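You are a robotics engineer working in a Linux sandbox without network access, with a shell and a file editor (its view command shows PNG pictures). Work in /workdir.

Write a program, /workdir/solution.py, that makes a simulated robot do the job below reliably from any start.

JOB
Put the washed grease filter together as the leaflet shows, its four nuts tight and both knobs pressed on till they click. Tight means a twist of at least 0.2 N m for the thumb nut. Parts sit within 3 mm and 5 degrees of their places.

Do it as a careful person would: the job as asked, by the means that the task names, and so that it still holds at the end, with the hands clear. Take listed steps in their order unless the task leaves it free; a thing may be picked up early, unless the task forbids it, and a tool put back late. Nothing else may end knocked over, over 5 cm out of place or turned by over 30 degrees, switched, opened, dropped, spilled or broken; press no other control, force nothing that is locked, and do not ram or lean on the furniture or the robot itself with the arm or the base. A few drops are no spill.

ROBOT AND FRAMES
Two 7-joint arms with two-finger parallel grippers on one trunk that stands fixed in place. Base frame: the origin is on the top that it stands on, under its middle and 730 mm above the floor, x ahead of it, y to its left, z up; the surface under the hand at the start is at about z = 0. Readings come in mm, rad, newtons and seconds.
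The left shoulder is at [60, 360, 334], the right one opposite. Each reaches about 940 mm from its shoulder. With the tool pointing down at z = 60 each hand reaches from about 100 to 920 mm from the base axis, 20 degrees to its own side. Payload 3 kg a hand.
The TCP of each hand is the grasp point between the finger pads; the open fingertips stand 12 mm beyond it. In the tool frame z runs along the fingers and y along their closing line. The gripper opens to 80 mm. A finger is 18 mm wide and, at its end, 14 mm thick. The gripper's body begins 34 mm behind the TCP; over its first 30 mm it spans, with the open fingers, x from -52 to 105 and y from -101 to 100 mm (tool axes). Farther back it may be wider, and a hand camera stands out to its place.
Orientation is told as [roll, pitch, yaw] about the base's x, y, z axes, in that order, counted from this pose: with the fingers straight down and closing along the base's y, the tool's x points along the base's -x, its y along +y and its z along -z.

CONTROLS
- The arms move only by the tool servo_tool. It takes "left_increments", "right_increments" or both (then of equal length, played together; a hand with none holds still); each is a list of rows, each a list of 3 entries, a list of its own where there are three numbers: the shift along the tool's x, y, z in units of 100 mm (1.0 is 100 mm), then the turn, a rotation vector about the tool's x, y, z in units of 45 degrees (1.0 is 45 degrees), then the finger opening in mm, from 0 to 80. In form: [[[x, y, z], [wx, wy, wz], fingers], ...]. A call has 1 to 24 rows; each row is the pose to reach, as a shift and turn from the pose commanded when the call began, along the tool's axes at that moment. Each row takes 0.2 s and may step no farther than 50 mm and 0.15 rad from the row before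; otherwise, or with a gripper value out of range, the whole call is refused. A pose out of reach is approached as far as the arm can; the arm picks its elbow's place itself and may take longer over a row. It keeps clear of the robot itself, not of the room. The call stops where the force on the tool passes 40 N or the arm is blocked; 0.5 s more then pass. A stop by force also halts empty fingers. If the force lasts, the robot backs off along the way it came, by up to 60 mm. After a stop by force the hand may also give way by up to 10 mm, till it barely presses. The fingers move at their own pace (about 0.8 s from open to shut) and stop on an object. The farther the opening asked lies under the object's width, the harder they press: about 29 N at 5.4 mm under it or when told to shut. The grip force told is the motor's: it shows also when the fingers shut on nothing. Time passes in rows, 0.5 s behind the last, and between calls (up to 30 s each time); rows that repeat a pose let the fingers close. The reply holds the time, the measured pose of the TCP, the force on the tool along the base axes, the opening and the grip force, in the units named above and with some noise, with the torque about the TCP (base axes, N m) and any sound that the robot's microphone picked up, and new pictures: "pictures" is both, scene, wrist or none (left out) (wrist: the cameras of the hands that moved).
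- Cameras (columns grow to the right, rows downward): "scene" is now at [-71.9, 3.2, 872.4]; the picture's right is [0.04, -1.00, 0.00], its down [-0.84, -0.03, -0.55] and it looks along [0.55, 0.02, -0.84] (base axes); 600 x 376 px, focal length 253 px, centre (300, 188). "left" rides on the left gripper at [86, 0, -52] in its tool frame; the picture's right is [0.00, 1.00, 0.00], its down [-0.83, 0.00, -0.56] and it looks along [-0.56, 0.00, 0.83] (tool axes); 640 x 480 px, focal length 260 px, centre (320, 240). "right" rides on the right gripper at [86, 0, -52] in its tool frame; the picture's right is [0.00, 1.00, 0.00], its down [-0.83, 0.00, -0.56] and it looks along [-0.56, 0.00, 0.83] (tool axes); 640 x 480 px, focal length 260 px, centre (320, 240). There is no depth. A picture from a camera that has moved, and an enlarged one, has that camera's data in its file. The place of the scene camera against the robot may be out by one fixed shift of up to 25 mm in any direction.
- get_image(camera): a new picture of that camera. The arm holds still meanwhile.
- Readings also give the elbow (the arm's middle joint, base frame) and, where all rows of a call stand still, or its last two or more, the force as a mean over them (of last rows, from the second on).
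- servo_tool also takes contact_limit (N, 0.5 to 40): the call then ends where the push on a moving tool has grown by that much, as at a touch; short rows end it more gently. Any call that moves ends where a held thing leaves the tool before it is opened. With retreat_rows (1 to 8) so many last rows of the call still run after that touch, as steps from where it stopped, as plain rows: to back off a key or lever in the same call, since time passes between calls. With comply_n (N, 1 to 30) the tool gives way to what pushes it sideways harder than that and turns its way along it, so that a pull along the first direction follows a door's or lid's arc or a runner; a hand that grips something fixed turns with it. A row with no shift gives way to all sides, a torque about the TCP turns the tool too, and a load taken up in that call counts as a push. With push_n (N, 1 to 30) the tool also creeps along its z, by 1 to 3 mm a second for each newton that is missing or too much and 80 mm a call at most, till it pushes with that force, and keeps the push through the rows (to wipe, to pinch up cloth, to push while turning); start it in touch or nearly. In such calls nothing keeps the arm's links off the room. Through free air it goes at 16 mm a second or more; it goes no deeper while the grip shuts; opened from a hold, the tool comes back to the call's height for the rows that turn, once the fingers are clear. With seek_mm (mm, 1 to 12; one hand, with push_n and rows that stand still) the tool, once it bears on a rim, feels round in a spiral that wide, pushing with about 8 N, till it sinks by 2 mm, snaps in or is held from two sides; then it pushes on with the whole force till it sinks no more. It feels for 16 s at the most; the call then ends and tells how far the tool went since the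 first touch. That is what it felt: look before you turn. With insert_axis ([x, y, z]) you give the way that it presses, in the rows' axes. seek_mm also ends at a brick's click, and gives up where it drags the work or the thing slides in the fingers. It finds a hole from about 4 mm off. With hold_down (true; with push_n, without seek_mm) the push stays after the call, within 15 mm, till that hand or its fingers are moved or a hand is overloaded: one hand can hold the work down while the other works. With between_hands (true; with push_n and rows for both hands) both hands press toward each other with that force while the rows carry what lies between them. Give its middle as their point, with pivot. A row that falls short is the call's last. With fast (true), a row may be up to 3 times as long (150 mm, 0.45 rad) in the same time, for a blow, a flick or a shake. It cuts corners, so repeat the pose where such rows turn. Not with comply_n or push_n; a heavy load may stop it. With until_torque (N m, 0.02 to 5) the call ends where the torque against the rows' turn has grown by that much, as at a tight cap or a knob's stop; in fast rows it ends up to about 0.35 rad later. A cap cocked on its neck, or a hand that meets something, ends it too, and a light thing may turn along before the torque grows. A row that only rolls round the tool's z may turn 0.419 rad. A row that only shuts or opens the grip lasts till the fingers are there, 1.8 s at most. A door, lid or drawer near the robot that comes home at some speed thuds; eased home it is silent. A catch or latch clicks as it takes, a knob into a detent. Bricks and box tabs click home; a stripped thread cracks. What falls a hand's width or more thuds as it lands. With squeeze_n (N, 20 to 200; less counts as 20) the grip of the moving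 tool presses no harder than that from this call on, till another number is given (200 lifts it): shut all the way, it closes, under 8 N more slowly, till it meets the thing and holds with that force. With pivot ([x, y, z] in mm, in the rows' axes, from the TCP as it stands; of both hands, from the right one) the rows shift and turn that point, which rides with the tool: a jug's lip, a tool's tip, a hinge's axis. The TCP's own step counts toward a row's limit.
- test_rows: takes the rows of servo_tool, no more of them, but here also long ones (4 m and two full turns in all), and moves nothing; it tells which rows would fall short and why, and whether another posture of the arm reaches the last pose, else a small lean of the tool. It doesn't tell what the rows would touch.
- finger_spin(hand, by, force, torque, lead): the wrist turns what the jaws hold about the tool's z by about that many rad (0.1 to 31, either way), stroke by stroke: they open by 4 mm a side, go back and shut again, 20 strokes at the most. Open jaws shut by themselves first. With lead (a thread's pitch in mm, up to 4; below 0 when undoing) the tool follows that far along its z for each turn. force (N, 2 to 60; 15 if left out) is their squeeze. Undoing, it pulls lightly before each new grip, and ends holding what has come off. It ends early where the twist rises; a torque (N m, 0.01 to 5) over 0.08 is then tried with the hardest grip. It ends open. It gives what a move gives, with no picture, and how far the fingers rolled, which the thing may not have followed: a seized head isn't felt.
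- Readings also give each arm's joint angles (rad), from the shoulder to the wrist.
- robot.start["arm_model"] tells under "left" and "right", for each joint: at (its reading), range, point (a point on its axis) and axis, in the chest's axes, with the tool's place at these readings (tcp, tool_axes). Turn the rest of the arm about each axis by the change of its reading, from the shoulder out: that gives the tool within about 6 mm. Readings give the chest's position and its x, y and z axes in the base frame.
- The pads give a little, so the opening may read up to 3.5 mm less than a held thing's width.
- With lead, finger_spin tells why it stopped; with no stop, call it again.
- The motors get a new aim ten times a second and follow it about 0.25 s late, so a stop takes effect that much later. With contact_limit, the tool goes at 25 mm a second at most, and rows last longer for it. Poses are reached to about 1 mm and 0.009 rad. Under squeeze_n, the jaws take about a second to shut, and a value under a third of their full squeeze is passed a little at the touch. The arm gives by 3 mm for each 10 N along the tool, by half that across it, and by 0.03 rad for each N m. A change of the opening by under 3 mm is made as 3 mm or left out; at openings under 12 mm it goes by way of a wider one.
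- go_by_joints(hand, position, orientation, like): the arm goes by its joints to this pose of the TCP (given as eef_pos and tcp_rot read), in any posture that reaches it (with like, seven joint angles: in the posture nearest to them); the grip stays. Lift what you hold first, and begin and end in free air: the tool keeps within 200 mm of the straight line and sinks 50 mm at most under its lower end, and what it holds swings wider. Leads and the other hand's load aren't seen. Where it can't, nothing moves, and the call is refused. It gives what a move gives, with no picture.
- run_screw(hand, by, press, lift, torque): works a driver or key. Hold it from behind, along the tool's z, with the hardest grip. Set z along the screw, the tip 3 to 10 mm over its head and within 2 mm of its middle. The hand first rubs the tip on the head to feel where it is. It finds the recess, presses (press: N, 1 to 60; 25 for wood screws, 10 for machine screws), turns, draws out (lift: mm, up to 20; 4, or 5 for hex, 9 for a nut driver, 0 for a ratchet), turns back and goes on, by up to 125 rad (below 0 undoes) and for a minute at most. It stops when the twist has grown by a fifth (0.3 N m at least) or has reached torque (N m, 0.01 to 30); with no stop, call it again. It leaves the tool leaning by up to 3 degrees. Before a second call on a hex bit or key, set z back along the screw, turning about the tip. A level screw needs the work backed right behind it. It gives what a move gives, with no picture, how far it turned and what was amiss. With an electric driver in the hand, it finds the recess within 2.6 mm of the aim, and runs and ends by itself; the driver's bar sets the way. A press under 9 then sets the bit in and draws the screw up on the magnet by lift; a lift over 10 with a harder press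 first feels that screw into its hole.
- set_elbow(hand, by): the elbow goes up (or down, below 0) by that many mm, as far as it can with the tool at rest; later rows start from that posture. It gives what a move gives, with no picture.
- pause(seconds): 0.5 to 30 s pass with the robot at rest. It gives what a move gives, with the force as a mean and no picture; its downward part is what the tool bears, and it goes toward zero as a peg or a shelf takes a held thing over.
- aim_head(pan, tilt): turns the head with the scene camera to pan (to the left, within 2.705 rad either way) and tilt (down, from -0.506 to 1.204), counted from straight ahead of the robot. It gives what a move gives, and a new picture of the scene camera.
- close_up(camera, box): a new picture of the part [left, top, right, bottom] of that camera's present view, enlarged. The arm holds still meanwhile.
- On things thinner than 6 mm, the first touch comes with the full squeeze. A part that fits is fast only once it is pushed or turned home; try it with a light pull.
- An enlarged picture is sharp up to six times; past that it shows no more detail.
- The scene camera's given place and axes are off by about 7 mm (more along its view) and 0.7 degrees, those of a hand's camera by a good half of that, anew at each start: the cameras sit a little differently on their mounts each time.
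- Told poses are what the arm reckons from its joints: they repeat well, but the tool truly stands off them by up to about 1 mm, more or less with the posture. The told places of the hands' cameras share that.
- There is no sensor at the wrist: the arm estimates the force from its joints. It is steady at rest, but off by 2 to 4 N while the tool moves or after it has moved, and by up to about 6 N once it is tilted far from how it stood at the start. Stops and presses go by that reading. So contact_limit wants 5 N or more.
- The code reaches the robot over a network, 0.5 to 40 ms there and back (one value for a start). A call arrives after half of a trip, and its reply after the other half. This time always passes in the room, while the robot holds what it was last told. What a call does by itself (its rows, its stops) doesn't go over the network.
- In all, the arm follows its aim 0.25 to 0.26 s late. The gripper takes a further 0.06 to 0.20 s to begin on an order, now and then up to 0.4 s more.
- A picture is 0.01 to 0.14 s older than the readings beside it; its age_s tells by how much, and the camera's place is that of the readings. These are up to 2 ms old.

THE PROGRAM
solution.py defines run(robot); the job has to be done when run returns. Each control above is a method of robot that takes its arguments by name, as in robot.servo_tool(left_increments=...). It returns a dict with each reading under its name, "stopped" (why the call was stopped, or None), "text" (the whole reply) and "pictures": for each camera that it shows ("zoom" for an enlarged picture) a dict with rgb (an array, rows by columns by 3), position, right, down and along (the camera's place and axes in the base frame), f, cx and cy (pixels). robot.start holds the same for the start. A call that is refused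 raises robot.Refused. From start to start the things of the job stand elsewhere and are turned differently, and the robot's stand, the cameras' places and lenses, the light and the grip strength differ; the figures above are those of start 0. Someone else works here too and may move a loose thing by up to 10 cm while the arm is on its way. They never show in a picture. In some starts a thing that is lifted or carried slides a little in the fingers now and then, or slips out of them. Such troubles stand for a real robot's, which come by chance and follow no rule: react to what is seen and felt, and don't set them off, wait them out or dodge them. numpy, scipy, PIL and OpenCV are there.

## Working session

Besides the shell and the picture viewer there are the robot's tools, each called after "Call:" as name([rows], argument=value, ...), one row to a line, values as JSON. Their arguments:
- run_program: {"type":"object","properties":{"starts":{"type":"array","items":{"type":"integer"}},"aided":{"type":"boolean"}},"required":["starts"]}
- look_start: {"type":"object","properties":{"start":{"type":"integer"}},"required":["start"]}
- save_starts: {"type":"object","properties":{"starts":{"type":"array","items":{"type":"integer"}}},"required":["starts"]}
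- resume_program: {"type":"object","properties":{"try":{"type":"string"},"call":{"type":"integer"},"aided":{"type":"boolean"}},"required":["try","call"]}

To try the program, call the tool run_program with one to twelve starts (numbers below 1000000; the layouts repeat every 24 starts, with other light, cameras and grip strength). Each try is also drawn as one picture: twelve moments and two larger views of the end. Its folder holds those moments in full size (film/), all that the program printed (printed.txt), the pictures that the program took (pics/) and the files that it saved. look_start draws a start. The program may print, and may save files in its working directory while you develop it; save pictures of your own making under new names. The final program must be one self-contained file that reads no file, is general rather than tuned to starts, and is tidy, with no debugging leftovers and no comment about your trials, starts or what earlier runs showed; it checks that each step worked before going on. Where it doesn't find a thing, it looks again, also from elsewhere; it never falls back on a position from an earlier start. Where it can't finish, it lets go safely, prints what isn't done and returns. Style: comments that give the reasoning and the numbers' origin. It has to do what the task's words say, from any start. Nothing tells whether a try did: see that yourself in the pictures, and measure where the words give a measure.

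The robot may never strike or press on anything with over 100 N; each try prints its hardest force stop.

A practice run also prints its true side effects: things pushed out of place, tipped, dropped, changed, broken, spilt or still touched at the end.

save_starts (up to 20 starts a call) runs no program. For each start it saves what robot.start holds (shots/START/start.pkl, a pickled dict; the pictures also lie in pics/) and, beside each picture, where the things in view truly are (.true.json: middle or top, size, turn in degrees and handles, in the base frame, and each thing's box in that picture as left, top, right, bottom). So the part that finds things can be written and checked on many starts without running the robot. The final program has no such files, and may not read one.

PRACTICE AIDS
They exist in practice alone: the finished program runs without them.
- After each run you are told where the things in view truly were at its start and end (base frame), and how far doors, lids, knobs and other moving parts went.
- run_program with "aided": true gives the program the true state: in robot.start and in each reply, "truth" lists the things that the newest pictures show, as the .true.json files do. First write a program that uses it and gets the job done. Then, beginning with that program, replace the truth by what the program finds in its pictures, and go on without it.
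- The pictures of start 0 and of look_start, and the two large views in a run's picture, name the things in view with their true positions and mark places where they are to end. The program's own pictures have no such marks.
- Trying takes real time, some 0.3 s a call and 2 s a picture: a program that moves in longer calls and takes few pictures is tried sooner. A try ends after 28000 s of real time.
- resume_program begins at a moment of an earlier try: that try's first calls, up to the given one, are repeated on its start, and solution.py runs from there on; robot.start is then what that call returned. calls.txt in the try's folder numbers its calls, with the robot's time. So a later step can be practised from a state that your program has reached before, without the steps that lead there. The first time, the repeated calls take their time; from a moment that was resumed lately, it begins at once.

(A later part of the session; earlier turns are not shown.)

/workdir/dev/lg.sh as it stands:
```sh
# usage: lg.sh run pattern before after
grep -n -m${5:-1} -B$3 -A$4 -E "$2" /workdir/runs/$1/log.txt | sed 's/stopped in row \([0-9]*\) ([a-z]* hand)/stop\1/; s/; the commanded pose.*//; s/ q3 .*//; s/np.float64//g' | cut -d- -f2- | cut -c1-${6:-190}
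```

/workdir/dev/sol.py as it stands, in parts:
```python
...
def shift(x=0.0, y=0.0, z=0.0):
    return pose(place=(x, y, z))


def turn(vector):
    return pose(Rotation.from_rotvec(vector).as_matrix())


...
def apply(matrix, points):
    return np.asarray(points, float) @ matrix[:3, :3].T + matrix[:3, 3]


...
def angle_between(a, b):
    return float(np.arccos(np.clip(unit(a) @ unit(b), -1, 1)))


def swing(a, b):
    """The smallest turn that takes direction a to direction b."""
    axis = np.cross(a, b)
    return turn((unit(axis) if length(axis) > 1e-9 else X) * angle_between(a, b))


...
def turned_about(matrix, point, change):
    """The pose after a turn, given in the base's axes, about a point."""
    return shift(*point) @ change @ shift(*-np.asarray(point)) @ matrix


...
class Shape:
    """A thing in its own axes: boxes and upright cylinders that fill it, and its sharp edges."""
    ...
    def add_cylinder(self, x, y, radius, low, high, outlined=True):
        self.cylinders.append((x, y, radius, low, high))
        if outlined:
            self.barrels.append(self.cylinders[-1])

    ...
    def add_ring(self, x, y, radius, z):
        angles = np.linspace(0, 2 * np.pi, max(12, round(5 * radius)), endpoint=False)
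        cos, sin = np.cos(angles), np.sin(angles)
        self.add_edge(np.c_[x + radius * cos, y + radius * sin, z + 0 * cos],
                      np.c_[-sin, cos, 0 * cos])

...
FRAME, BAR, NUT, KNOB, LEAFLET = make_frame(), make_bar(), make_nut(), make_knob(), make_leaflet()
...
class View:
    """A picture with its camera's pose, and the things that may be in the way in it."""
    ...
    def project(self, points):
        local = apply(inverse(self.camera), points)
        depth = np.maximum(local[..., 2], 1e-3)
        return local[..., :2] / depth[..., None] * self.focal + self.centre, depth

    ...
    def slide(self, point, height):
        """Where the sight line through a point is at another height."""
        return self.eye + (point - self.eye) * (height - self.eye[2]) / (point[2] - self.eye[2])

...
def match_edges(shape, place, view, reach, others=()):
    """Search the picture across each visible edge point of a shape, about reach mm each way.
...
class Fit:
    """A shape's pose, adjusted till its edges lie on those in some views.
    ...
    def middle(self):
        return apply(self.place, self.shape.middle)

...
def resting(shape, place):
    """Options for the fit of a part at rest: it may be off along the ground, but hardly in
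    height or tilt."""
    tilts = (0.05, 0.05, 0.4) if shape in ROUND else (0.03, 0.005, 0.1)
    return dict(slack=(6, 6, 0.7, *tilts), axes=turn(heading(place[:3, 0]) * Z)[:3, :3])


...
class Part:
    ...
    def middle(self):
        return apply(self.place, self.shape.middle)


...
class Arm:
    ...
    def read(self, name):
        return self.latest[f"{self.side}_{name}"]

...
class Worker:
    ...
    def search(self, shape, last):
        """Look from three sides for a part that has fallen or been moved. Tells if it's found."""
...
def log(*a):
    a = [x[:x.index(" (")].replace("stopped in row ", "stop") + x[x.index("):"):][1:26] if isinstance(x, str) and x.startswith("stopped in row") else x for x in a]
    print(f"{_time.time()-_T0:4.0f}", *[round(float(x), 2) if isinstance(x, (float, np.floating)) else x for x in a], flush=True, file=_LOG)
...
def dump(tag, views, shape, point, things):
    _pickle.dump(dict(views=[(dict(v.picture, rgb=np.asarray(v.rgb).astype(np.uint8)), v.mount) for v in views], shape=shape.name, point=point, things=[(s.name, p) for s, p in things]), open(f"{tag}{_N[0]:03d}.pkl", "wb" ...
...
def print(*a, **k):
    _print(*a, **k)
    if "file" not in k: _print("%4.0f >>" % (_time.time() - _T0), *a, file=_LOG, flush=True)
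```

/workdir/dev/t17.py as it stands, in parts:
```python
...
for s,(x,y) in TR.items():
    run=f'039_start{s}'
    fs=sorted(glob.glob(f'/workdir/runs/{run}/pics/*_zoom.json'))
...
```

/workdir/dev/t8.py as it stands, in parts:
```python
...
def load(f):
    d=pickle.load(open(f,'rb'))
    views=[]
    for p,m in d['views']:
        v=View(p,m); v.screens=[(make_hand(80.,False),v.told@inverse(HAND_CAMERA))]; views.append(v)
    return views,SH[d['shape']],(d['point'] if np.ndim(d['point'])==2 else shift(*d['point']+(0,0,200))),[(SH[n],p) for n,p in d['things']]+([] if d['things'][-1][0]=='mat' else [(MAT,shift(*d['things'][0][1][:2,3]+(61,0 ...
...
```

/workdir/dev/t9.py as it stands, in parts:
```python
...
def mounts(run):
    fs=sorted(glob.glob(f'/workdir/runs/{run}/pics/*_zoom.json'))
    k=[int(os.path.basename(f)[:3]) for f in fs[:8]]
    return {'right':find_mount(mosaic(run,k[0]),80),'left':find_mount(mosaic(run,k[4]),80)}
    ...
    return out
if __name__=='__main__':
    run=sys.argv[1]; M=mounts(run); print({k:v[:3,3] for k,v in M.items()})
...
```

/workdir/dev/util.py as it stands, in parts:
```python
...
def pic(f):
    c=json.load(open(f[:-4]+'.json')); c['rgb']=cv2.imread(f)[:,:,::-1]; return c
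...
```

```bash
cd /workdir; sh dev/lg.sh 039_start54 "no way to take" 4 22 1 170; echo ------; sh dev/lg.sh 039_start54 "thumb nut doesn't lie" 8 60 1 170
```

```text
 864 parts t0.8(482 221) t0.8(350 376) t0.8(628 401) c0.8(589 2) c0.8(645 3) k0.7(373 -223) t0.7(615 475) k0.4(491 -438) l0.3(368 471)
 949 parts k0.9(373 -224) t0.8(482 221) t0.8(350 376) t0.8(627 401) c0.8(589 2) c0.8(643 3) t0.7(615 475) k0.4(490 -427) l0.3(368 471)
 999 parts k0.9(373 -224) t0.8(482 221) t0.8(350 376) t0.8(627 401) c0.8(589 2) c0.8(643 3) k0.8(490 -439) t0.7(615 475) l0.4(559 -26)
1022 inspect long baffle 0.57 (558.0 -32.5 8.0|0.1 0.1 90.1) was (559.8 -26.2 8.0|0.0 0.0 90.1)
105:k81 1030 >> Trying again: no way to take a long baffle.
1090 parts t0.7(484 221) c0.7(646 3) c0.6(590 3) k0.6(375 -223) k0.3(492 -441) t0.2(698 228)
1120 parts t0.8(482 221) t0.8(349 376) k0.7(373 -224) t0.7(627 401) c0.7(646 3) c0.6(590 3) t0.6(614 475) k0.3(492 -441) l0.3(367 471)
1166 parts t0.8(482 221) t0.8(349 376) k0.7(373 -224) c0.7(589 3) c0.7(646 3) t0.7(627 401) t0.6(614 475) k0.5(490 -439) l0.3(367 471)
1206 parts t0.8(482 221) t0.8(349 376) c0.8(588 2) c0.8(644 3) t0.8(627 401) k0.7(373 -224) t0.6(614 475) l0.6(369 470) k0.5(490 -439)
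1226 inspect long baffle 0.9 (370.0 468.7 6.7|-2.3 15.2 163.8) was (369.7 469.0 7.0|-1.8 12.1 164.0)
k82 1228 pick left True (0.0 0.0 15.0|0.0 0.0 180.0) 50.0
1230 inspect long baffle 0.87 (370.4 468.7 6.5|-2.3 14.0 163.8) was (370.0 468.7 6.7|-2.3 15.2 163.8)
k83 1237 shut 35.7 29.1 (-0.4 0.2 -0.7|-0.1 -0.1 0.0)
1252 load 0.87 (0.9 -0.2 0.2|0.0 0.3 -0.2) in hand (1.0 -0.2 15.2|0 gap 35.7
k84 1252 frame 0.64 291 (-0.3 0.3 0.1|-0.2 -0.0 0.0)
k85 1257 load 0.9 (0.0 -0.1 0.0|0.0 0.0 0.1) in hand (1.0 -0.3 15.2|0 gap 35.7
k86 1257 frame 0.68 191 (-0.2 -0.1 0.0|-0.1 0.0 -0.2)
k87 1272 push 6 {'comply_n': 3} None None None
1274 load 0.86 (0.2 0.3 -0.2|0.0 -0.2 0.1) in hand (1.2 -0.0 15.0|0 gap 35.7
k88 1274 frame 0.79 68 (0.4 0.1 0.2|0.1 0.1 -0.1)
k89 1274 seated stop16: the force on the tool c [-0.3, 2.3, 5.0] (0.1 0.4 -0.2|0.0 0.4 0.3)
1282 confirm long baffle 0.62 (0.2 1.0 1.8|-0.1 0.2 -0.0) frame 0.66
k90 k91 1290 inspect clamp bar 0.7 (588.2 3.3 7.8|-0.2 0.3 90.3) was (588.6 2.8 8.0|-0.2 -0.1 90.2)
k92 1294 pick left True (0.0 0.0 14.5|0.0 0.0 180.0) 30.0
1296 inspect clamp bar 0.72 (588.0 3.2 7.6|-0.2 0.3 90.3) was (588.1 3.3 7.8|-0.2 0.3 90.3)
k93 1303 shut 23.8 29.4 (0.0 0.1 0.0|0.1 -0.1 -0.2)
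1309 load 0.65 (1.1 0.0 -0.8|0.2 0.0 0.1) in hand (1.1 -0.0 13.7|- gap 23.8
------
1571 stroke 5.3 True 24.6 [-2.6, 0.9, 1.1] [374.3 144.2  69.4] None
1593 stroke 6.13 True 25.2 [0.1, -0.1, 0.2] [374.2 144.1  69.3] None
1604 stroke 6.15 True 24.9 [-0.3, 1.0, -0.1] [374.7 144.4  69.3] stop3: the torque grew by the 
1613 stroke 6.21 True 24.6 [-4.0, -0.4, 0.0] [374.5 144.   69.3] stop4: the torque grew by the 
1620 confirm thumb nut 0.62 (-0.3 -1.5 0.5|0.3 -1.0 0.0) frame 0.68
k111 k112 1625 inspect thumb nut 0.63 (355.1 385.6 13.1|35.0 -25.8 16.2) was (349.6 376.5 8.1|0.9 0.2 -0.4)
k113 1626 pick left False (1.7 1.7 12.3|-21.0 50.4 41.8) 39.0
1629 inspect thumb nut 0.49 (354.6 386.1 12.9|36.1 -25.7 17.9) was (355.1 385.6 13.1|35.0 -25.8 16.2)
168:k114 1629 >> Trying again: a thumb nut doesn't lie as it was thought to.
1646 fallen [(0.67, 138, 138, True, '(350 376 20)', 'roll -3'), (0.67, 138, 137, True, '(350 376 20)', 'roll -3'), (0.67, 132, 131, True, '(350 376 20)', 'roll 3'), (0.66
k115 k116 k117 1654 inspect thumb nut 0.75 (349.2 376.3 10.0|-1.2 2.6 3.1) was (348.6 375.7 9.7|-2.5 6.5 0.0)
k118 1655 pick left False (0.8 -0.0 13.9|0.4 15.0 -3.1) 39.0
1658 inspect thumb nut 0.81 (348.9 376.6 10.9|-0.2 1.2 2.4) was (349.7 376.6 10.0|-0.0 0.0 3.1)
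k119 1665 shut 24.9 29.5 (0.8 1.1 0.1|-0.1 -0.1 -0.1)
1668 load 0.88 (0.2 0.1 0.3|0.3 1.7 0.1) in hand (-2.3 0.0 14.1|0 gap 24.9
k120 1670 aside (650.1 2.8 22.9|13.1 3.5 -149.5) part (650.3 2.9 8.6|-4.4 -0.6 -146.8)
1705 inspect thumb nut 0.57 (658.2 2.1 13.3|-0.7 -43.2 -1.7) was (650.1 2.7 10.7|-4.6 -0.3 -147.0)
k121 1707 pick right False (1.3 -0.0 14.7|5.0 -0.0 179.9) 39.0
1716 inspect thumb nut 0.33 (658.8 1.9 13.2|-0.6 -41.1 -1.6) was (658.2 2.1 13.3|-0.7 -43.2 -1.7)
k122 1716 >> Trying again: a thumb nut doesn't lie as it was thought to.
1730 elbow left 36.26 [ 0.5  1.2 -0.2] [ 0.5  1.1 -0.2] 8.72 (0.3 -0.1 -0.0|-0.0 0.2 0.1) None
1732 elbow left 23.81 [ 0.5  1.1 -0.2] [ 0.5  1.1 -0.2] 18.87 (0.3 -0.1 -0.4|-0.0 0.0 0.1) None
1737 untwisted [0.4, 0.0, -0.4, 2.0, 0.0, 1.1, -0.0] (620.5 360.0 343.8|0.1 0.2 0.1)
1742 elbow left 27.88 [ 0.5  1.1 -0.1] [ 0.5  1.1 -0.1] 16.38 (-0.0 0.1 -0.2|0.0 0.0 0.0) None
1743 elbow left 14.67 [ 0.5  1.1 -0.1] [ 0.5  1.1 -0.1] 15.75 (0.1 0.0 0.1|0.0 0.0 0.0) None
1743 >> While starting over: a pose was out of reach.
1748 elbow left 19.39 [ 0.5  1.1 -0. ] [ 0.5  1.1 -0. ] 16.47 (0.2 0.3 0.1|0.0 0.1 0.0) None
1750 elbow left 16.09 [ 0.5  1.1 -0. ] [0.5 1.1 0. ] 11.09 (0.1 0.1 -0.2|0.0 0.0 0.0) None
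1755 untwisted [0.1, 0.0, -0.1, 2.0, 0.0, 1.1, -0.0] (620.0 360.3 343.6|-0.2 -0.1 0.1)
1760 >> While starting over: a pose was out of reach.
1766 inspect thumb nut 0.71 (627.7 401.9 8.7|1.9 -2.4 1.7) was (627.9 401.4 8.2|0.4 -1.1 -0.0)
k123 1767 pick left True (0.0 0.0 14.5|0.0 0.0 0.0) 39.0
1769 inspect thumb nut 0.83 (627.1 401.7 9.7|1.5 -2.8 2.2) was (627.2 401.5 8.7|0.0 -0.0 1.7)
k124 1775 shut 25.2 28.9 (0.1 -0.3 -0.5|-0.1 0.2 -0.1)
1786 load 0.81 (0.5 0.2 0.5|-0.0 0.6 0.0) in hand (0.7 0.2 15.0|-0 gap 25.2
k125 1786 frame 0.74 134 (1.7 -0.1 0.4|-0.1 0.2 -0.1)
k126 1792 load 0.81 (0.1 -0.4 0.2|-0.0 -0.2 0.0) in hand (0.7 -0.2 15.1|- gap 25.2
k127 1798 lowered [-0.3, 0.9, 0.8] (0.1 0.3 16.7|-0.0 -0.1 0.2)
1805 push 8 {'seek_mm': 3} stop5: it sank and bears again None [-0.5, 1.7, -10.8]
1805 over True (-1.5 -0.0 6.0|-0.3 -0.4 -0.2)
1821 stroke 0.83 False 24.9 [0.3, -3.2, 1.0] [ 375.1 -137.6   72.3] None
1841 stroke 1.66 False 24.9 [-1.3, 1.9, 4.3] [ 375.2 -137.    72.1] None
1866 stroke 2.48 False 24.9 [-4.7, 0.3, 3.4] [ 375.2 -137.3   72. ] None
1886 stroke 3.31 False 24.9 [-3.3, 1.4, 2.2] [ 374.8 -137.    71.7] None
1906 stroke 4.14 True 24.6 [-3.1, 0.6, 1.8] [ 374.8 -137.    71.6] None
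1934 stroke 4.97 True 24.6 [-2.3, 1.7, 3.7] [ 374.9 -136.8   71.6] None
1951 stroke 5.8 True 24.4 [-2.3, -0.1, 0.5] [ 374.6 -136.9   71.2] None
1961 stroke 6.04 True 24.4 [-0.6, 0.6, -1.5] [ 376.  -138.7   71. ] stop6: the torque grew by the 
1977 stroke 6.87 True 24.4 [-3.6, -2.0, 3.3] [ 375.  -137.9   71.2] None
1988 stroke 7.03 True 24.4 [-1.2, 1.2, 0.7] [ 374.5 -137.6   71.6] stop5: the torque grew by the 
1994 confirm thumb nut 0.55 (-0.8 -0.6 0.8|-0.6 -0.2 -0.0) frame 0.71
k128 k129 2000 inspect thumb nut 0.69 (614.0 463.8 5.3|-47.2 1.9 -4.1) was (615.0 474.6 0.1|-3.9 -0.1 0.0)
k130 2001 pick left False (-0.0 -1.8 15.1|1.8 -1.8 89.9) 39.0
2010 inspect thumb nut 0.36 (613.6 463.4 5.3|-45.5 2.6 -6.0) was (614.0 463.8 5.3|-47.2 1.9 -4.1)
k131 2010 >> Trying again: a thumb nut doesn't lie as it was thought to.
2028 fallen [(0.67, 125, 124, True, '(616 475 12)', 'roll -8'), (0.67, 123, 123, True, '(616 475 12)', 'roll -9'), (0.66, 123, 122, True, '(616 475 12)', 'roll -7'), (0.6
k132 k133 k134 2049 fallen [(0.74, 129, 129, True, '(647 2 19)', 'roll -1'), (0.74, 129, 129, True, '(647 2 19)', 'roll -1'), (0.74, 129, 129, True, '(647 2 19)', 'roll -
k135 k136 k137 2057 inspect thumb nut 0.66 (647.2 1.2 9.0|-0.9 -2.7 1.6) was (647.5 1.6 8.3|-0.8 -1.0 -0.0)
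k138 2058 pick left True (0.0 0.0 14.5|0.0 0.0 0.0) 39.0
2060 inspect thumb nut 0.78 (647.1 1.7 9.8|0.7 -3.0 3.7) was (646.7 1.3 8.9|-0.0 -0.0 1.6)
k139 2065 shut 24.6 28.8 (0.1 0.3 -0.2|0.3 0.2 -0.3)
2067 load 0.83 (1.4 -0.3 -0.2|-0.1 0.4 0.0) in hand (1.5 -0.3 14.3|- gap 24.6
k140 2074 load 0.81 (-1.3 0.3 1.0|0.0 -0.1 0.0) in hand (0.2 -0.0 15.3|- gap 24.6
k141 2074 frame 0.66 137 (0.1 0.6 -0.3|0.2 -0.1 0.1)
k142 2078 load 0.81 (0.5 -0.0 -0.8|-0.1 0.4 0.0) in hand (0.8 -0.1 14.5|- gap 24.6
k143 2082 lowered [-1.2, -0.8, 0.2] (-0.7 0.1 7.4|-0.2 0.0 -0.2)
2082 over True (-0.7 0.1 7.4|-0.2 0.0 -0.2)
2100 stroke 0.83 False 25.5 [-4.3, -1.9, -0.7] [521.2 145.4  72.7] None
2121 stroke 1.66 False 25.5 [-1.9, -3.3, -0.4] [521.4 145.2  72.5] None
```

```bash
cd /workdir; python3 dev/mont.py 3 0.9 1.0 runs/039_start54/k{113,121,130,114,122,131}.jpg; sed -n '/^def at_rest/,/^def find_fallen/p' src/40_find.py
```

```text
def at_rest(shape, spot, mat, margin):
    """A baffle's or bar's pose when it is laid down at a level spot. Across the mat's edge it
    tilts: it rests on the plane over the ground that lets its middle come lowest."""
    grid = shape.size * [(x, y, 0) for x in np.linspace(-0.5, 0.5, 35)
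                         for y in np.linspace(-0.5, 0.5, 9)]
    ground = ground_at(mat, apply(spot, grid), margin)
    z, *slopes = linprog([1, 0, 0], -np.c_[np.ones(len(grid)), grid[:, :2]], -ground,
                         bounds=(None, None)).x
    return shift(*spot[:2, 3], z) @ pose(spot[:3, :3]) @ swing(Z, Z - (*slopes, 0))


def attitudes(shape):
    """How a nut or knob can rest: upright, on its head, on its rim, or on rim and foot."""
    return [np.eye(4), turn(np.pi * X)] + [
        turn(yaw * Z) @ turn(tilt * X) @ turn(-yaw * Z) for tilt in (np.pi / 2, shape.lean)
        for yaw in np.arange(8) * np.pi / 4]


def ways_to_lie(shape, place, mat):
    """The poses in which a part can rest on the ground at about this place. Near the mat's
    edge, which is known only to some mm, it may or may not lie on the mat."""
    middle, ways = apply(place, shape.middle), []
    for margin in (-8, 0, 8):
        if shape in ROUND:
            lying = [shift(*middle) @ way @ shift(*-shape.middle) for way in attitudes(shape)]
            lying = [shift(z=ground_at(mat, middle, margin) - apply(way, shape.points)[:, 2].min())
                     @ way for way in lying]
        else:
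            lying = [at_rest(shape, shift(*middle) @ turn(heading(place[:3, 0]) * Z), mat, margin)]
        ways += [way for way in lying if not any(np.allclose(way, w, atol=0.01) for w in ways)]
    return ways


def resting(shape, place):
    """Options for the fit of a part at rest: it may be off along the ground, but hardly in
    height or tilt."""
    tilts = (0.05, 0.05, 0.4) if shape in ROUND else (0.03, 0.005, 0.1)
    return dict(slack=(6, 6, 0.7, *tilts), axes=turn(heading(place[:3, 0]) * Z)[:3, :3])


def along_bar(place, views, others=()):
    """A bar's pose, moved along its length to where pin, holes and ends show best. In a fit
    of the whole bar its long edges would drown them out."""
    return best_fit(BAR_MARKS, [place @ shift(x) for x in np.arange(-12, 12.1, 1.5)], views,
                    (1, 0.7), (0.7, 0.5), slack=(3, 0.3, 0.1, 1e-3, 1e-3, 1e-3), others=others,
                    axes=place[:3, :3]).place


def find_frame(view, bench):
    """The frame's fit, or None. It looks alike either way round, so the way is taken that is
    nearer to how it stood before."""
    fits, before = [], Y if bench.frame is None else bench.frame[:3, 0]
    for spot in find_oblongs(view, (304, 190), MAT_TOP + RIM, [MAT_TOP + RIM])[:6]:
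        guess = spot @ shift(z=-RIM) @ turn(np.pi * Z * (spot[:3, 0] @ before < 0))
        fits.append(Fit(FRAME, guess, [view], (5, 4, 3, 2, 1.5, 1, 1),
                        (10, 10, 4, 0.02, 0.02, 0.1), bench.seated(guess)))
    return max((fit for fit in fits if fit.support > 0.4), key=lambda fit: fit.score, default=None)


def find_mat(views, frame):
    """The mat's fit, or None. The frame stands on it, and as a rule 61 mm before its middle."""
    usual = shift(*frame[:2, 3]) @ turn(wrap(2 * heading(frame[:3, 0]) - np.pi) / 2 * Z) @ shift(61)
    for spread in ([0], range(-100, 101, 20)):
        fit = best_fit(MAT, [usual @ shift(x, y) for x in spread for y in spread], views, (12, 6),
                       (4, 3, 2), slack=(20, 20, 1, 0.003, 0.003, 0.1), others=[(FRAME, frame)])
        if fit.support > 0.4:
            return fit
    return None


def find_leaflet(views, mat):
    """The leaflet's fit, or None. It stands between the robot and the mat and faces away from
    the robot; its foot is sought as a line, then its place along that line."""
    plan = Plan(views[0], LEAFLET_LEAN[2, 3])
    field = plan.edge_field()
    along = np.linspace(-1, 1, 60)[:, None]
    feet = np.stack(np.meshgrid(np.arange(140, mat[0, 3] - 185, 1.5), views[0].eye[1] + np.arange(-240, 241, 60),
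                                indexing="ij"), axis=-1).reshape(-1, 1, 2)
    lines = []
    for yaw in np.arange(-0.5, 0.5, 0.01):
        cells = (feet + 200 * along * (-np.sin(yaw), np.cos(yaw)) - plan.origin) / plan.CELL
        score = (sample(field, cells[..., ::-1]) @ (np.cos(2 * yaw), np.sin(2 * yaw))).mean(axis=1)
        lines += [(score[i], shift(*feet[i, 0]) @ turn(yaw * Z)) for i in np.argsort(-score)[:4]]
    kept = []
    for _, line in sorted(lines, key=lambda entry: -entry[0]):
        if len(kept) < 6 and all(np.abs(apply(inverse(other) @ line, [200 * Y, -200 * Y])[:, 0]).max()
                                 > 6 for other in kept):
            kept.append(line)
    guesses = [line @ shift(y=y) @ LEAFLET_LEAN for line in kept for y in range(-150, 151, 10)]
    fit = best_fit(LEAFLET, guesses, views, (6, 3), (4, 3, 2, 1.5), keep=6,
                   slack=(10, 10, 2, 0.01, 0.01, 0.05))
    return fit if fit.support > 0.2 else None


def greenness(view, points):
    """How much more green than red the picture shows at some points. This tells the mat from
    steel and table even in shadow, where all of them turn blue."""
    red, green, _ = np.log(sample(view.rgb, view.project(points)[0][None])[0] + 12).T
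    return green - red


def mat_level(view, mat):
    """The greenness half way between that of the mat and that of the table before it."""
    strip = np.linspace((0, -450, 0), (0, 450, 0), 90)
    levels = []
    for x, z in ((-165, MAT_TOP), (-190, 0)):
        points = apply(mat, strip + (x, 0, z))
        seen = view.sees(points)
        if not seen.any():
            return np.inf
        levels.append(np.median(greenness(view, points)[seen]))
    return np.mean(levels)


def on_table(mat, point):
    """The table ends just beyond the mat, and 250 mm to each side of it."""
    x, y, _ = apply(inverse(mat), point)
    return x < 200 and abs(y) < 700


class Part:
    """A loose part as it is believed to lie. merit tells how sure that is, from 0 to 1."""

    def __init__(self, shape, place, merit, fallen=False):
        self.shape, self.place, self.merit = shape, place, merit
        self.fallen = fallen       # measured from several sides, since it may lie on anything
        self.misses = 0            # how often taking it has been tried in vain

    @property
    def middle(self):
        return apply(self.place, self.shape.middle)


def find_steel(view, shape, mat, screens):
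    """Fits of what may be baffles or bars of one kind, on the mat or across its edge."""
    height = shape.size[2]
    top = MAT_TOP + height
    face = np.array([(x, y, 0) for x in np.linspace(-0.45, 0.45, 24) for y in (-0.3, 0, 0.3)])
    level, fits = mat_level(view, mat), []
    for spot in find_oblongs(view, shape.size[:2], top, [top, MAT_TOP + SHEET]):
        points = apply(spot, face * shape.size)
        steel = view.sees(points, screens) & (greenness(view, points) < level)
        if (len(fits) == 16 or not on_table(mat, spot[:3, 3])
                or steel.reshape(6, -1).mean(axis=1).min() < 0.55):      # in every sixth of it
            continue
        guesses = []
        for guess in ways_to_lie(shape, spot, mat):
            middle = apply(guess, height * Z)
            guess = shift(*view.slide(spot[:3, 3], middle[2]) - middle) @ guess
            # Those long edges that were found may be the lower ones.
            guesses += [guess @ shift(y=y) for y in (0, -5, 5)]
        fits.append(best_fit(shape, guesses, [view], (3, 2), (1.5, 1, 1), keep=2, others=screens,
                             **resting(shape, spot)))
    for fit in fits:
        fit.merit = steel_merit(fit)
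    return [fit for fit in fits if fit.merit > 0.3]


def steel_merit(fit):
    """Only the ends tell a short baffle from a long one, or a bar from the mat's edge."""
    along = apply(inverse(fit.place), fit.points)[:, 0]
    ends = [fit.borne[side * along > fit.shape.size[0] / 2 - 0.5] for side in (-1, 1)]
    return np.sqrt(fit.support * min(end.sum() / max(len(end) + 1, 15) for end in ends))


def with_shadow(ways):
    """More guesses for a nut or knob, since its shadow draws its spot off by up to 12 mm."""
    return ways + [shift(x, y) @ way for way in ways if abs(way[2, 2]) > 0.9
                   for x in (-8, 0, 8) for y in (-8, 0, 8) if x or y]


def find_round(view, shape, mat, screens):
    """Fits of what may be nuts or knobs. From afar their edges tell little, so the colour's
    contrast counts toward their merit."""
    fits = []
    for point, contrast in find_blobs(view, shape, MAT_TOP + shape.size[2] * 0.7):
        if (len(fits) == 10 or not on_table(mat, point)
                or not view.sees(point + np.array([20 * Y, -20 * Y]), screens).any()
                or not view.sees(point[None], screens)[0]
                or any(other.distance(apply(inverse(place), [point])) < 7
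                       for other, place in screens)):
            continue
        spot = shift(*view.slide(point, ground_at(mat, point) + 12) - shape.middle)
        fit = best_fit(shape, with_shadow(ways_to_lie(shape, spot, mat)), [view], (4, 2.5),
                       (2, 1.5, 1), others=screens, **resting(shape, spot))
        fit.merit = min(contrast, 1.0) * fit.support
        fits.append(fit)
    return [fit for fit in fits if fit.merit > 0.15]


def overlap(first, second):
    """Whether two fits claim the same piece of ground."""
    def covers(fit, other):
        spine = np.linspace(-0.4, 0.4, 25)[:, None] * other.shape.size * X + other.shape.middle
        local = apply(inverse(fit.place) @ other.place, spine) - fit.shape.middle
        return (np.abs(local) < np.maximum(fit.shape.size / 2, (0, 0, 14)) + 2).all(axis=1).any()
    return covers(first, second) or covers(second, first)


def find_parts(view, mat, screens):
    """Fits of all loose parts in a view. Where two overlap, the better one stands."""
    parts = []
    for finder, shapes in ((find_steel, (SHORT, LONG, BAR)), (find_round, (NUT,)),
                           (find_round, (KNOB,))):
        known = screens + [(part.shape, part.place) for part in parts if part.merit > 0.45]
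        fits = [fit for shape in shapes for fit in finder(view, shape, mat, known)]
        for fit in sorted(fits, key=lambda fit: -fit.merit):
            if not any(overlap(fit, part) for part in parts):
                parts.append(Part(fit.shape, fit.place, fit.merit))
    return parts


SCATTER = 200.0                    # mm: twice as far as someone may move a part


def strange_strokes(view, things):
    """The ends, in pixels, of straight edges that no known thing accounts for."""
    image, grain = view.smoothed(1)
    level = 30 + 150 * grain
    edges = cv2.Canny(np.uint8(np.clip(15 * image, 0, 255)), level / 2, level, L2gradient=True)
    for shape, place in things:
        points, tangents = shape.edges_seen_from(apply(inverse(place), view.eye))
        strokes = apply(place, points[:, None] + tangents[:, None] * [[-4], [4]])
        strokes = view.project(strokes[view.sees(strokes.mean(axis=1))])[0]
        cv2.polylines(edges, strokes.round().astype(np.int32), False, 0, 4)
    strokes = cv2.HoughLinesP(cv2.dilate(edges, np.ones((2, 2))), 1, np.pi / 720, 50,
                              minLineLength=60, maxLineGap=8)
    return [] if strokes is None else strokes.reshape(-1, 2, 2) - 0.5


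def strange_lines(views, things):
    """The ends of such edges in space, at the heights where the other views show them best.
    Long and clear ones come first."""
    fields = {view: edge_field(view.rgb, np.ones(view.rgb.shape[:2], bool)) for view in views}
    heights, parts, lines = np.arange(4, 90, 2.0), np.linspace(0, 1, 20)[:, None], []
    for view in views:
        for stroke in strange_strokes(view, things):
            starts, ends = (view.ground(pixel, heights) for pixel in stroke)
            tracks = (starts[:, None, None] * (1 - parts) + ends[:, None] * parts).reshape(-1, 20, 3)
            clear = 1.0
            for other in views:
                pixels = other.project(tracks)[0]
                across, down = (pixels[:, -1] - pixels[:, 0]).T
                facing = 2 * np.arctan2(-down, across)
                field = (sample(fields[other], pixels) * other.frames(tracks)[..., None]).mean(axis=1)
                clear *= np.maximum(field[:, 0] * np.cos(facing) + field[:, 1] * np.sin(facing), 0)
            start, end = tracks[clear.argmax(), [0, -1]]
            lines.append((clear.max() ** (1 / len(views)) * length(end - start), start, end))
    return [line[1:] for line in sorted(lines, key=lambda line: -line[0])]


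def fallen_steel(views, shape, near, things):
    """For each strange edge of about the right length: the poses that have it as an upper edge.
    An edge that lies on a known thing all along is no part's upper edge."""
    size, taken = shape.size, []
    for start, end in strange_lines(views, things):
        middle, axis, spare = (start + end) / 2, unit(end - start), size[0] - length(end - start)
        if (length(middle[:2] - near[:2]) > SCATTER or spare < -15 or abs(axis[2]) > 0.6
                or all(min(other.distance(apply(inverse(place), [point])) for other, place in things) < 4
                       for point in (start, middle, end))
                or any(max(length(np.cross(point - at, along)) for point in (start, end)) < 3
                       and length(middle - at) < 15 for at, along in taken)):
            continue
        taken.append((middle, axis))
        line = shift(*middle) @ turn(heading(axis) * Z) @ turn(-np.arcsin(axis[2]) * Y)
        guesses = [line @ turn(roll * X) @ shift(x, y, -z) for roll in np.arange(20) * np.pi / 10
                   for x in ([0] if spare < 8 else [-spare / 2, spare / 2])
                   for y in (-size[1] / 2, size[1] / 2) for z in (0, size[2])]
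        yield [guess for guess in guesses
               if size[2] / 2 - 3 < apply(guess, shape.middle)[2] < middle[2]]


def fallen_round(views, shape, near, things):
    """For each spot of the right colour and outline: the poses along its sight line."""
    ways, spots = [way @ shift(*-shape.middle) for way in attitudes(shape)], []
    for view in views:
        for point, _ in find_blobs(view, shape, MAT_TOP + RIM):
            if length(point[:2] - near[:2]) < SCATTER:
                spots.append((view, best_fit(shape, with_shadow([shift(*point) @ way for way in ways]),
                                             [view], (4, 2.5), (2, 1.5))))
    for view, fit in sorted(spots, key=lambda spot: -spot[1].support):
        guesses = [shift(*view.slide(fit.middle, height)) @ way
                   for height in range(12, 75, 7) for way in ways]
        if not any(is_known(shape, guess, things) for guess in guesses):
            yield guesses


def is_known(shape, place, things):
    return any(other is shape and length(apply(at, shape.middle) - apply(place, shape.middle)) < 9
               and (shape in ROUND or abs(at[:3, 0] @ place[:3, 0]) > 0.99) for other, at in things)


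def find_fallen(views, shape, last, things):
```

View /workdir/v/a.png

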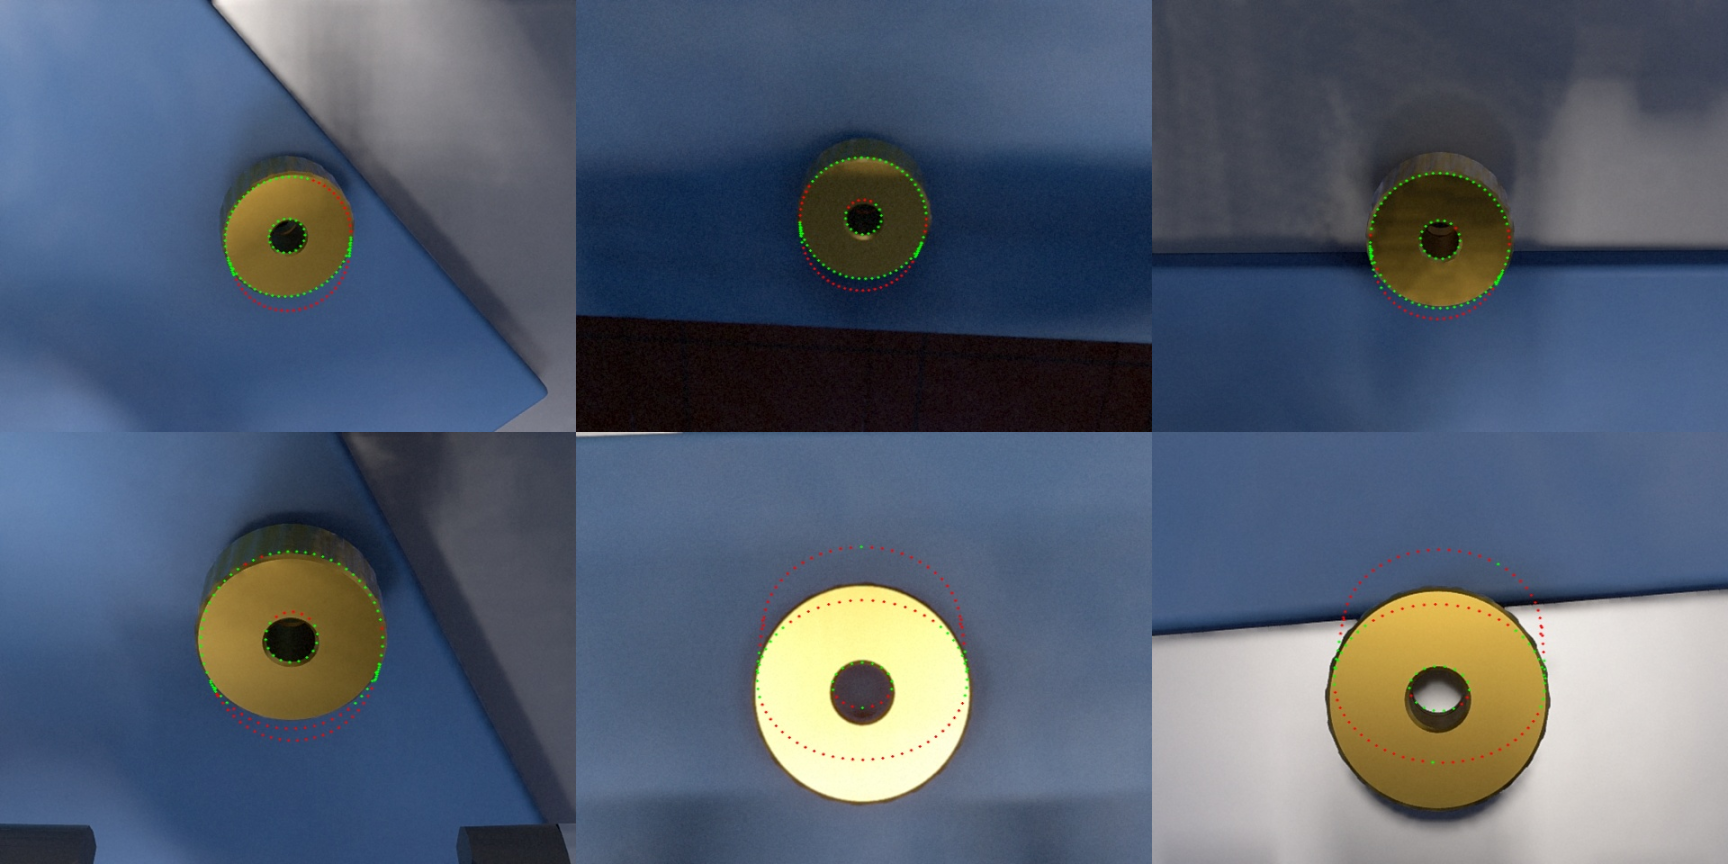

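```bash
cd /workdir/dev; cat > t21.py <<'E'
from t9 import *
import re
@functools.lru_cache(None)
def thumbs(run):
    fs=sorted(glob.glob(f'/workdir/runs/{run}/pics/*_zoom.png'))
    return fs,np.array([cv2.resize(255*(cv2.imread(f)/255.)**.75,(64,48),interpolation=cv2.INTER_AREA) for f in fs])
def raw(run,k):
    fs,T=thumbs(run); t=cv2.resize(cv2.imread(f'/workdir/runs/{run}/k{k:03d}.jpg'),(64,48),interpolation=cv2.INTER_AREA)
    return fs[np.median(np.abs(T-t).reshape(len(T),-1),axis=1).argmin() if 0 else np.abs(T-t).reshape(len(T),-1).mean(axis=1).argmin()]
def unshow(s):
    a=[float(x) for x in s.replace('|',' ').split()]; return shift(*a[:3])@turn(np.radians(a[3:]))
if __name__=='__main__':
    out=[]
    for s in range(48,60):
        run=f'039_start{s}'; L=open(f'/workdir/runs/{run}/log.txt').read().split('\n'); M=mounts(run); side=None
        for i,l in enumerate(L):
            m=re.search(r'pick (left|right)',l)
            if m: side=m.group(1)
            m=re.search(r'inspect (thumb nut|knob) ([\d.]+) \((.*?)\) was \((.*?)\)',l)
            if m:
                k=int(re.match(r'k(\d+)',L[i+1]).group(1)); nxt=re.search(r'pick (left|right)',L[i+1])
                out.append(dict(run=run,k=k,name=m.group(1),support=float(m.group(2)),fit=unshow(m.group(3)),was=unshow(m.group(4)),rough=bool(nxt),mount=M[nxt.group(1) if nxt else side],file=raw(run,k)))
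    pickle.dump(out,open('rounds.pkl','wb')); print(len(out))
E
time python3 t21.py
```

```text
226
real	0m38.630s
user	0m36.482s
sys	0m1.500s
```

```bash
cd /workdir/dev; cat > t22.py <<'E'
from t9 import *
from scipy.optimize import minimize
D=pickle.load(open('rounds.pkl','rb'))
N=[d for d in D if d['name']=='thumb nut']
print(len(N), 'upright',sum(d['fit'][2,2]>.95 for d in N),'side',sum(abs(d['fit'][2,2])<.3 for d in N),'head',sum(d['fit'][2,2]<-.9 for d in N))
pick=[d for d in N if d['fit'][2,2]>.95 and not d['rough']][::9][:4]+[d for d in N if abs(d['fit'][2,2])<.3 and not d['rough']][::3][:4]+[d for d in N if d['fit'][2,2]<-.9 and not d['rough']][:1]
ims=[]
for d in pick:
    v=View(pic(d['file']),d['mount']); c=v.project(apply(d['fit'],NUT.middle))[0].astype(int)
    im=np.clip(255*(v.rgb[:,:,::-1]/255)**.6,0,255).astype(np.uint8); im=cv2.resize(im,None,fx=2,fy=2,interpolation=cv2.INTER_CUBIC)
    P,_,_,w=match_edges(NUT,d['fit'],v,.6)
    for u,q in zip(v.project(P)[0],w): cv2.circle(im,tuple(np.round((u*2+.5)*16).astype(int).tolist()),18,(0,255,0) if q>.4 else (0,0,255),-1,cv2.LINE_AA,4)
    ims.append(cv2.getRectSubPix(im,(600,600),(2.*c[0],2.*c[1])))
while len(ims)<9: ims.append(ims[0]*0)
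cv2.imwrite('/workdir/v/a.png',np.vstack([np.hstack(ims[i:i+3]) for i in (0,3,6)]))
E
python3 t22.py
```

```text
172 upright 122 side 30 head 0
```

View /workdir/v/a.png

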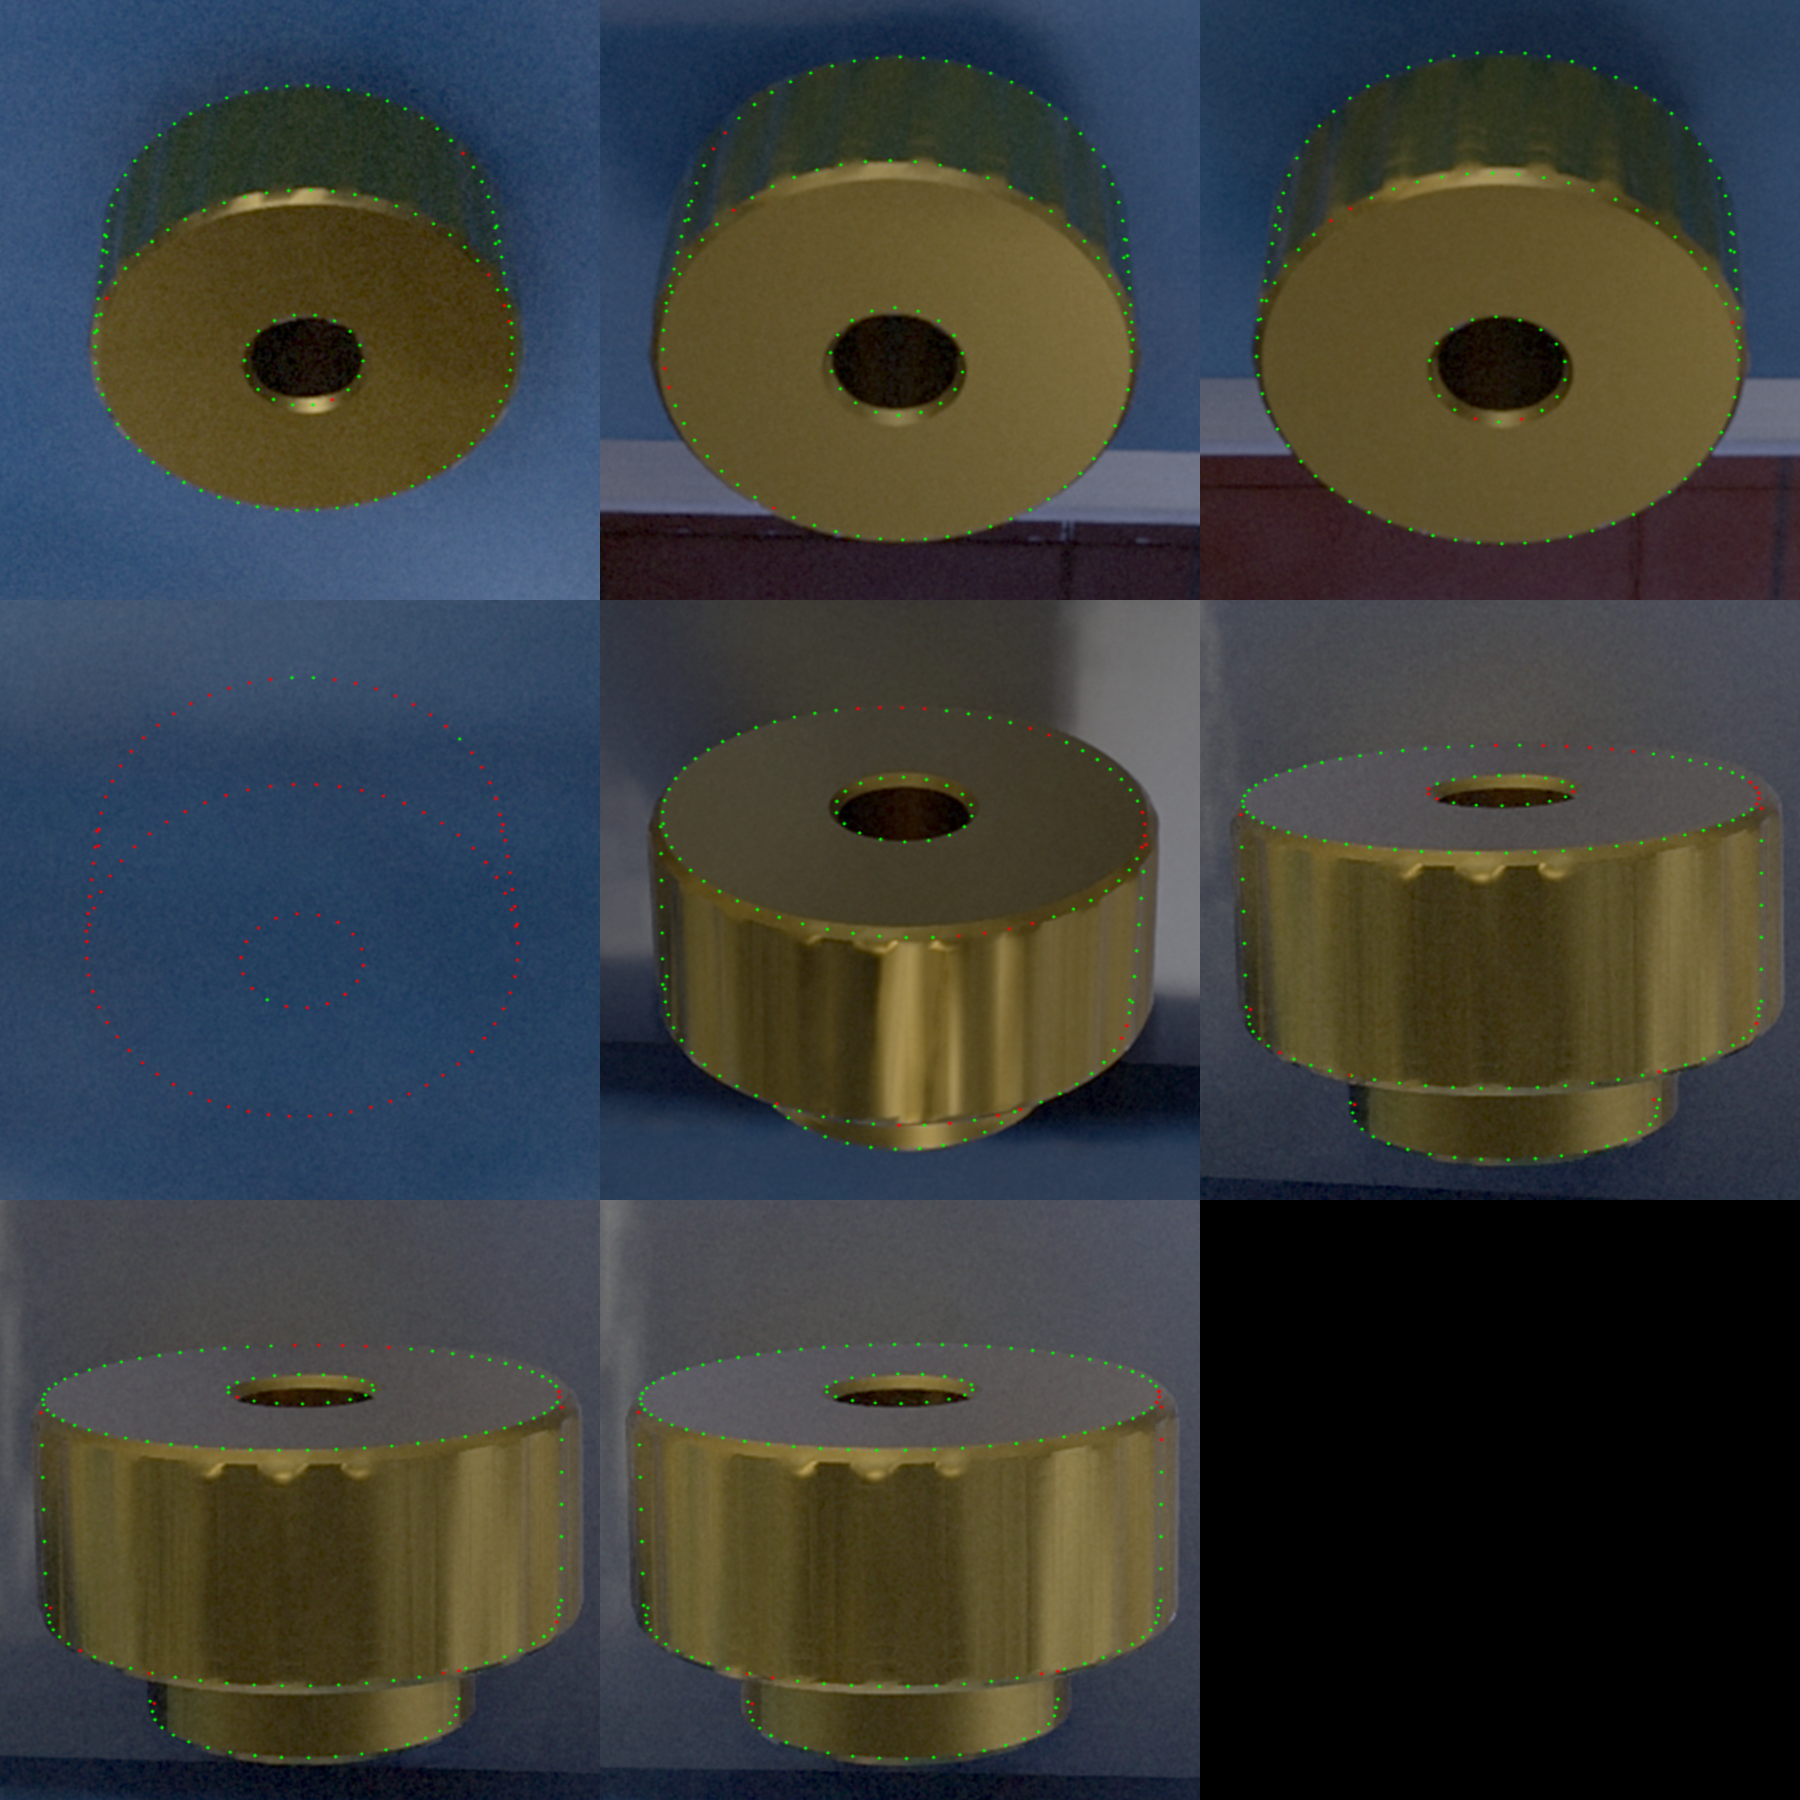

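```bash
cd /workdir/dev; cat > t23.py <<'E'
from t9 import *
D=pickle.load(open('rounds.pkl','rb'))
N=[d for d in D if d['name']=='thumb nut' and d['support']>.55 and d['run']!='039_start52']
def nut(rw,rings,rc):
    n=Shape("thumb nut",1.5,(0,0,10.5)); n.size=np.array([25.,25,16]); n.lean=.8
    n.add_cylinder(0,0,rc,0,5.6); n.add_cylinder(0,0,rw,5.6,15.4); n.add_cylinder(0,0,rw-.6,5,16,outlined=False)
    for r,z in rings: n.add_ring(0,0,r,z)
    return n
V={'old':NUT,
 'a':nut(12.9,((3.5,0),(7.8,.2),(8,5),(12.8,5.5),(12.5,15.9),(3.5,16)),8),
 'b':nut(12.9,((3.5,0),(7.8,.2),(8,5),(12.8,5.5),(12.4,16),(3.7,16)),8),
 'c':nut(12.9,((3.5,0),(7.8,.2),(8,5),(12.8,5.5),(12.7,15.6),(3.5,15.8)),8),
 'd':nut(12.9,((3.5,0),(7.8,.2),(8,5),(12.8,5.2),(12.6,15.8),(3.4,15.6)),8),
 'e':nut(12.8,((3.5,0),(7.8,.2),(8,5),(12.7,5.8),(12.6,15.8),(3.4,15.6)),8),
}
groups={'up close':[d for d in N if d['fit'][2,2]>.95 and not d['rough']][::2],'up rough':[d for d in N if d['fit'][2,2]>.95 and d['rough']][::2],'side':[d for d in N if abs(d['fit'][2,2])<.2][::2]}
for g,L in groups.items():
    for d in L: d['view']=View(pic(d['file']),d['mount'])
    for name,sh in V.items():
        R=[]
        for d in L:
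            m=apply(d['fit'],NUT.middle); ground=8*(m[2]>(15.5 if g!='side' else 17))
            if g=='side': p=turned_about(d['fit'],m,swing(d['fit'][:3,2],d['fit'][:3,2]*(1,1,0))); h=ground+12.9
            else: p=shift(*m-NUT.middle); h=ground+10.5
            p=shift(*d['view'].slide(m,h)-m)@p
            f=Fit(sh,p,[d['view']],(1.5,1.2,.8,.6),**resting(NUT,p))
            R.append((f.support,f.score,f.middle[2]-h,np.degrees(angle_between(f.place[:3,2],p[:3,2]))))
        print(g,len(L),name,np.mean(R,axis=0),np.std(R,axis=0))
E
python3 t23.py
```

```text
up close 27 old [ 0.71 51.7   0.64  2.48] [0.05 6.08 0.16 0.68]
up close 27 a [ 0.82 65.88  0.47  2.01] [0.05 6.03 0.22 1.16]
up close 27 b [ 0.8  63.66  0.59  1.26] [0.07 8.56 0.23 1.16]
up close 27 c [ 0.84 68.8   0.52  1.67] [0.04 5.   0.19 0.57]
up close 27 d [ 0.84 58.7   0.35  2.1 ] [0.05 5.73 0.2  0.96]
up close 27 e [ 0.81 56.02  0.6   1.86] [0.05 5.31 0.25 0.69]
up rough 26 old [ 0.63 40.62  0.29  1.86] [0.06 7.6  0.1  0.64]
up rough 26 a [ 0.77 59.46  0.44  2.15] [0.06 8.9  0.14 1.02]
up rough 26 b [ 0.76 57.15  0.51  1.87] [0.07 9.62 0.15 1.32]
up rough 26 c [ 0.8  64.08  0.42  1.85] [0.06 8.94 0.15 0.64]
up rough 26 d [ 0.79 53.19  0.39  2.19] [0.07 8.36 0.13 0.91]
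up rough 26 e [ 0.76 49.67  0.49  1.89] [0.06 7.79 0.17 0.68]
side 15 old [ 0.7  60.66  0.18  0.31] [0.02 4.18 0.06 0.39]
side 15 a [ 0.76 69.71  0.21  0.86] [0.02 3.47 0.06 0.14]
side 15 b [ 0.76 70.09  0.16  0.87] [0.02 3.8  0.06 0.12]
side 15 c [ 0.71 62.86  0.31  0.75] [0.02 3.08 0.06 0.3 ]
side 15 d [ 0.75 63.3   0.15  0.82] [0.02 4.75 0.07 0.2 ]
side 15 e [ 0.67 50.43  0.25  0.82] [0.02 4.24 0.05 0.14]
```

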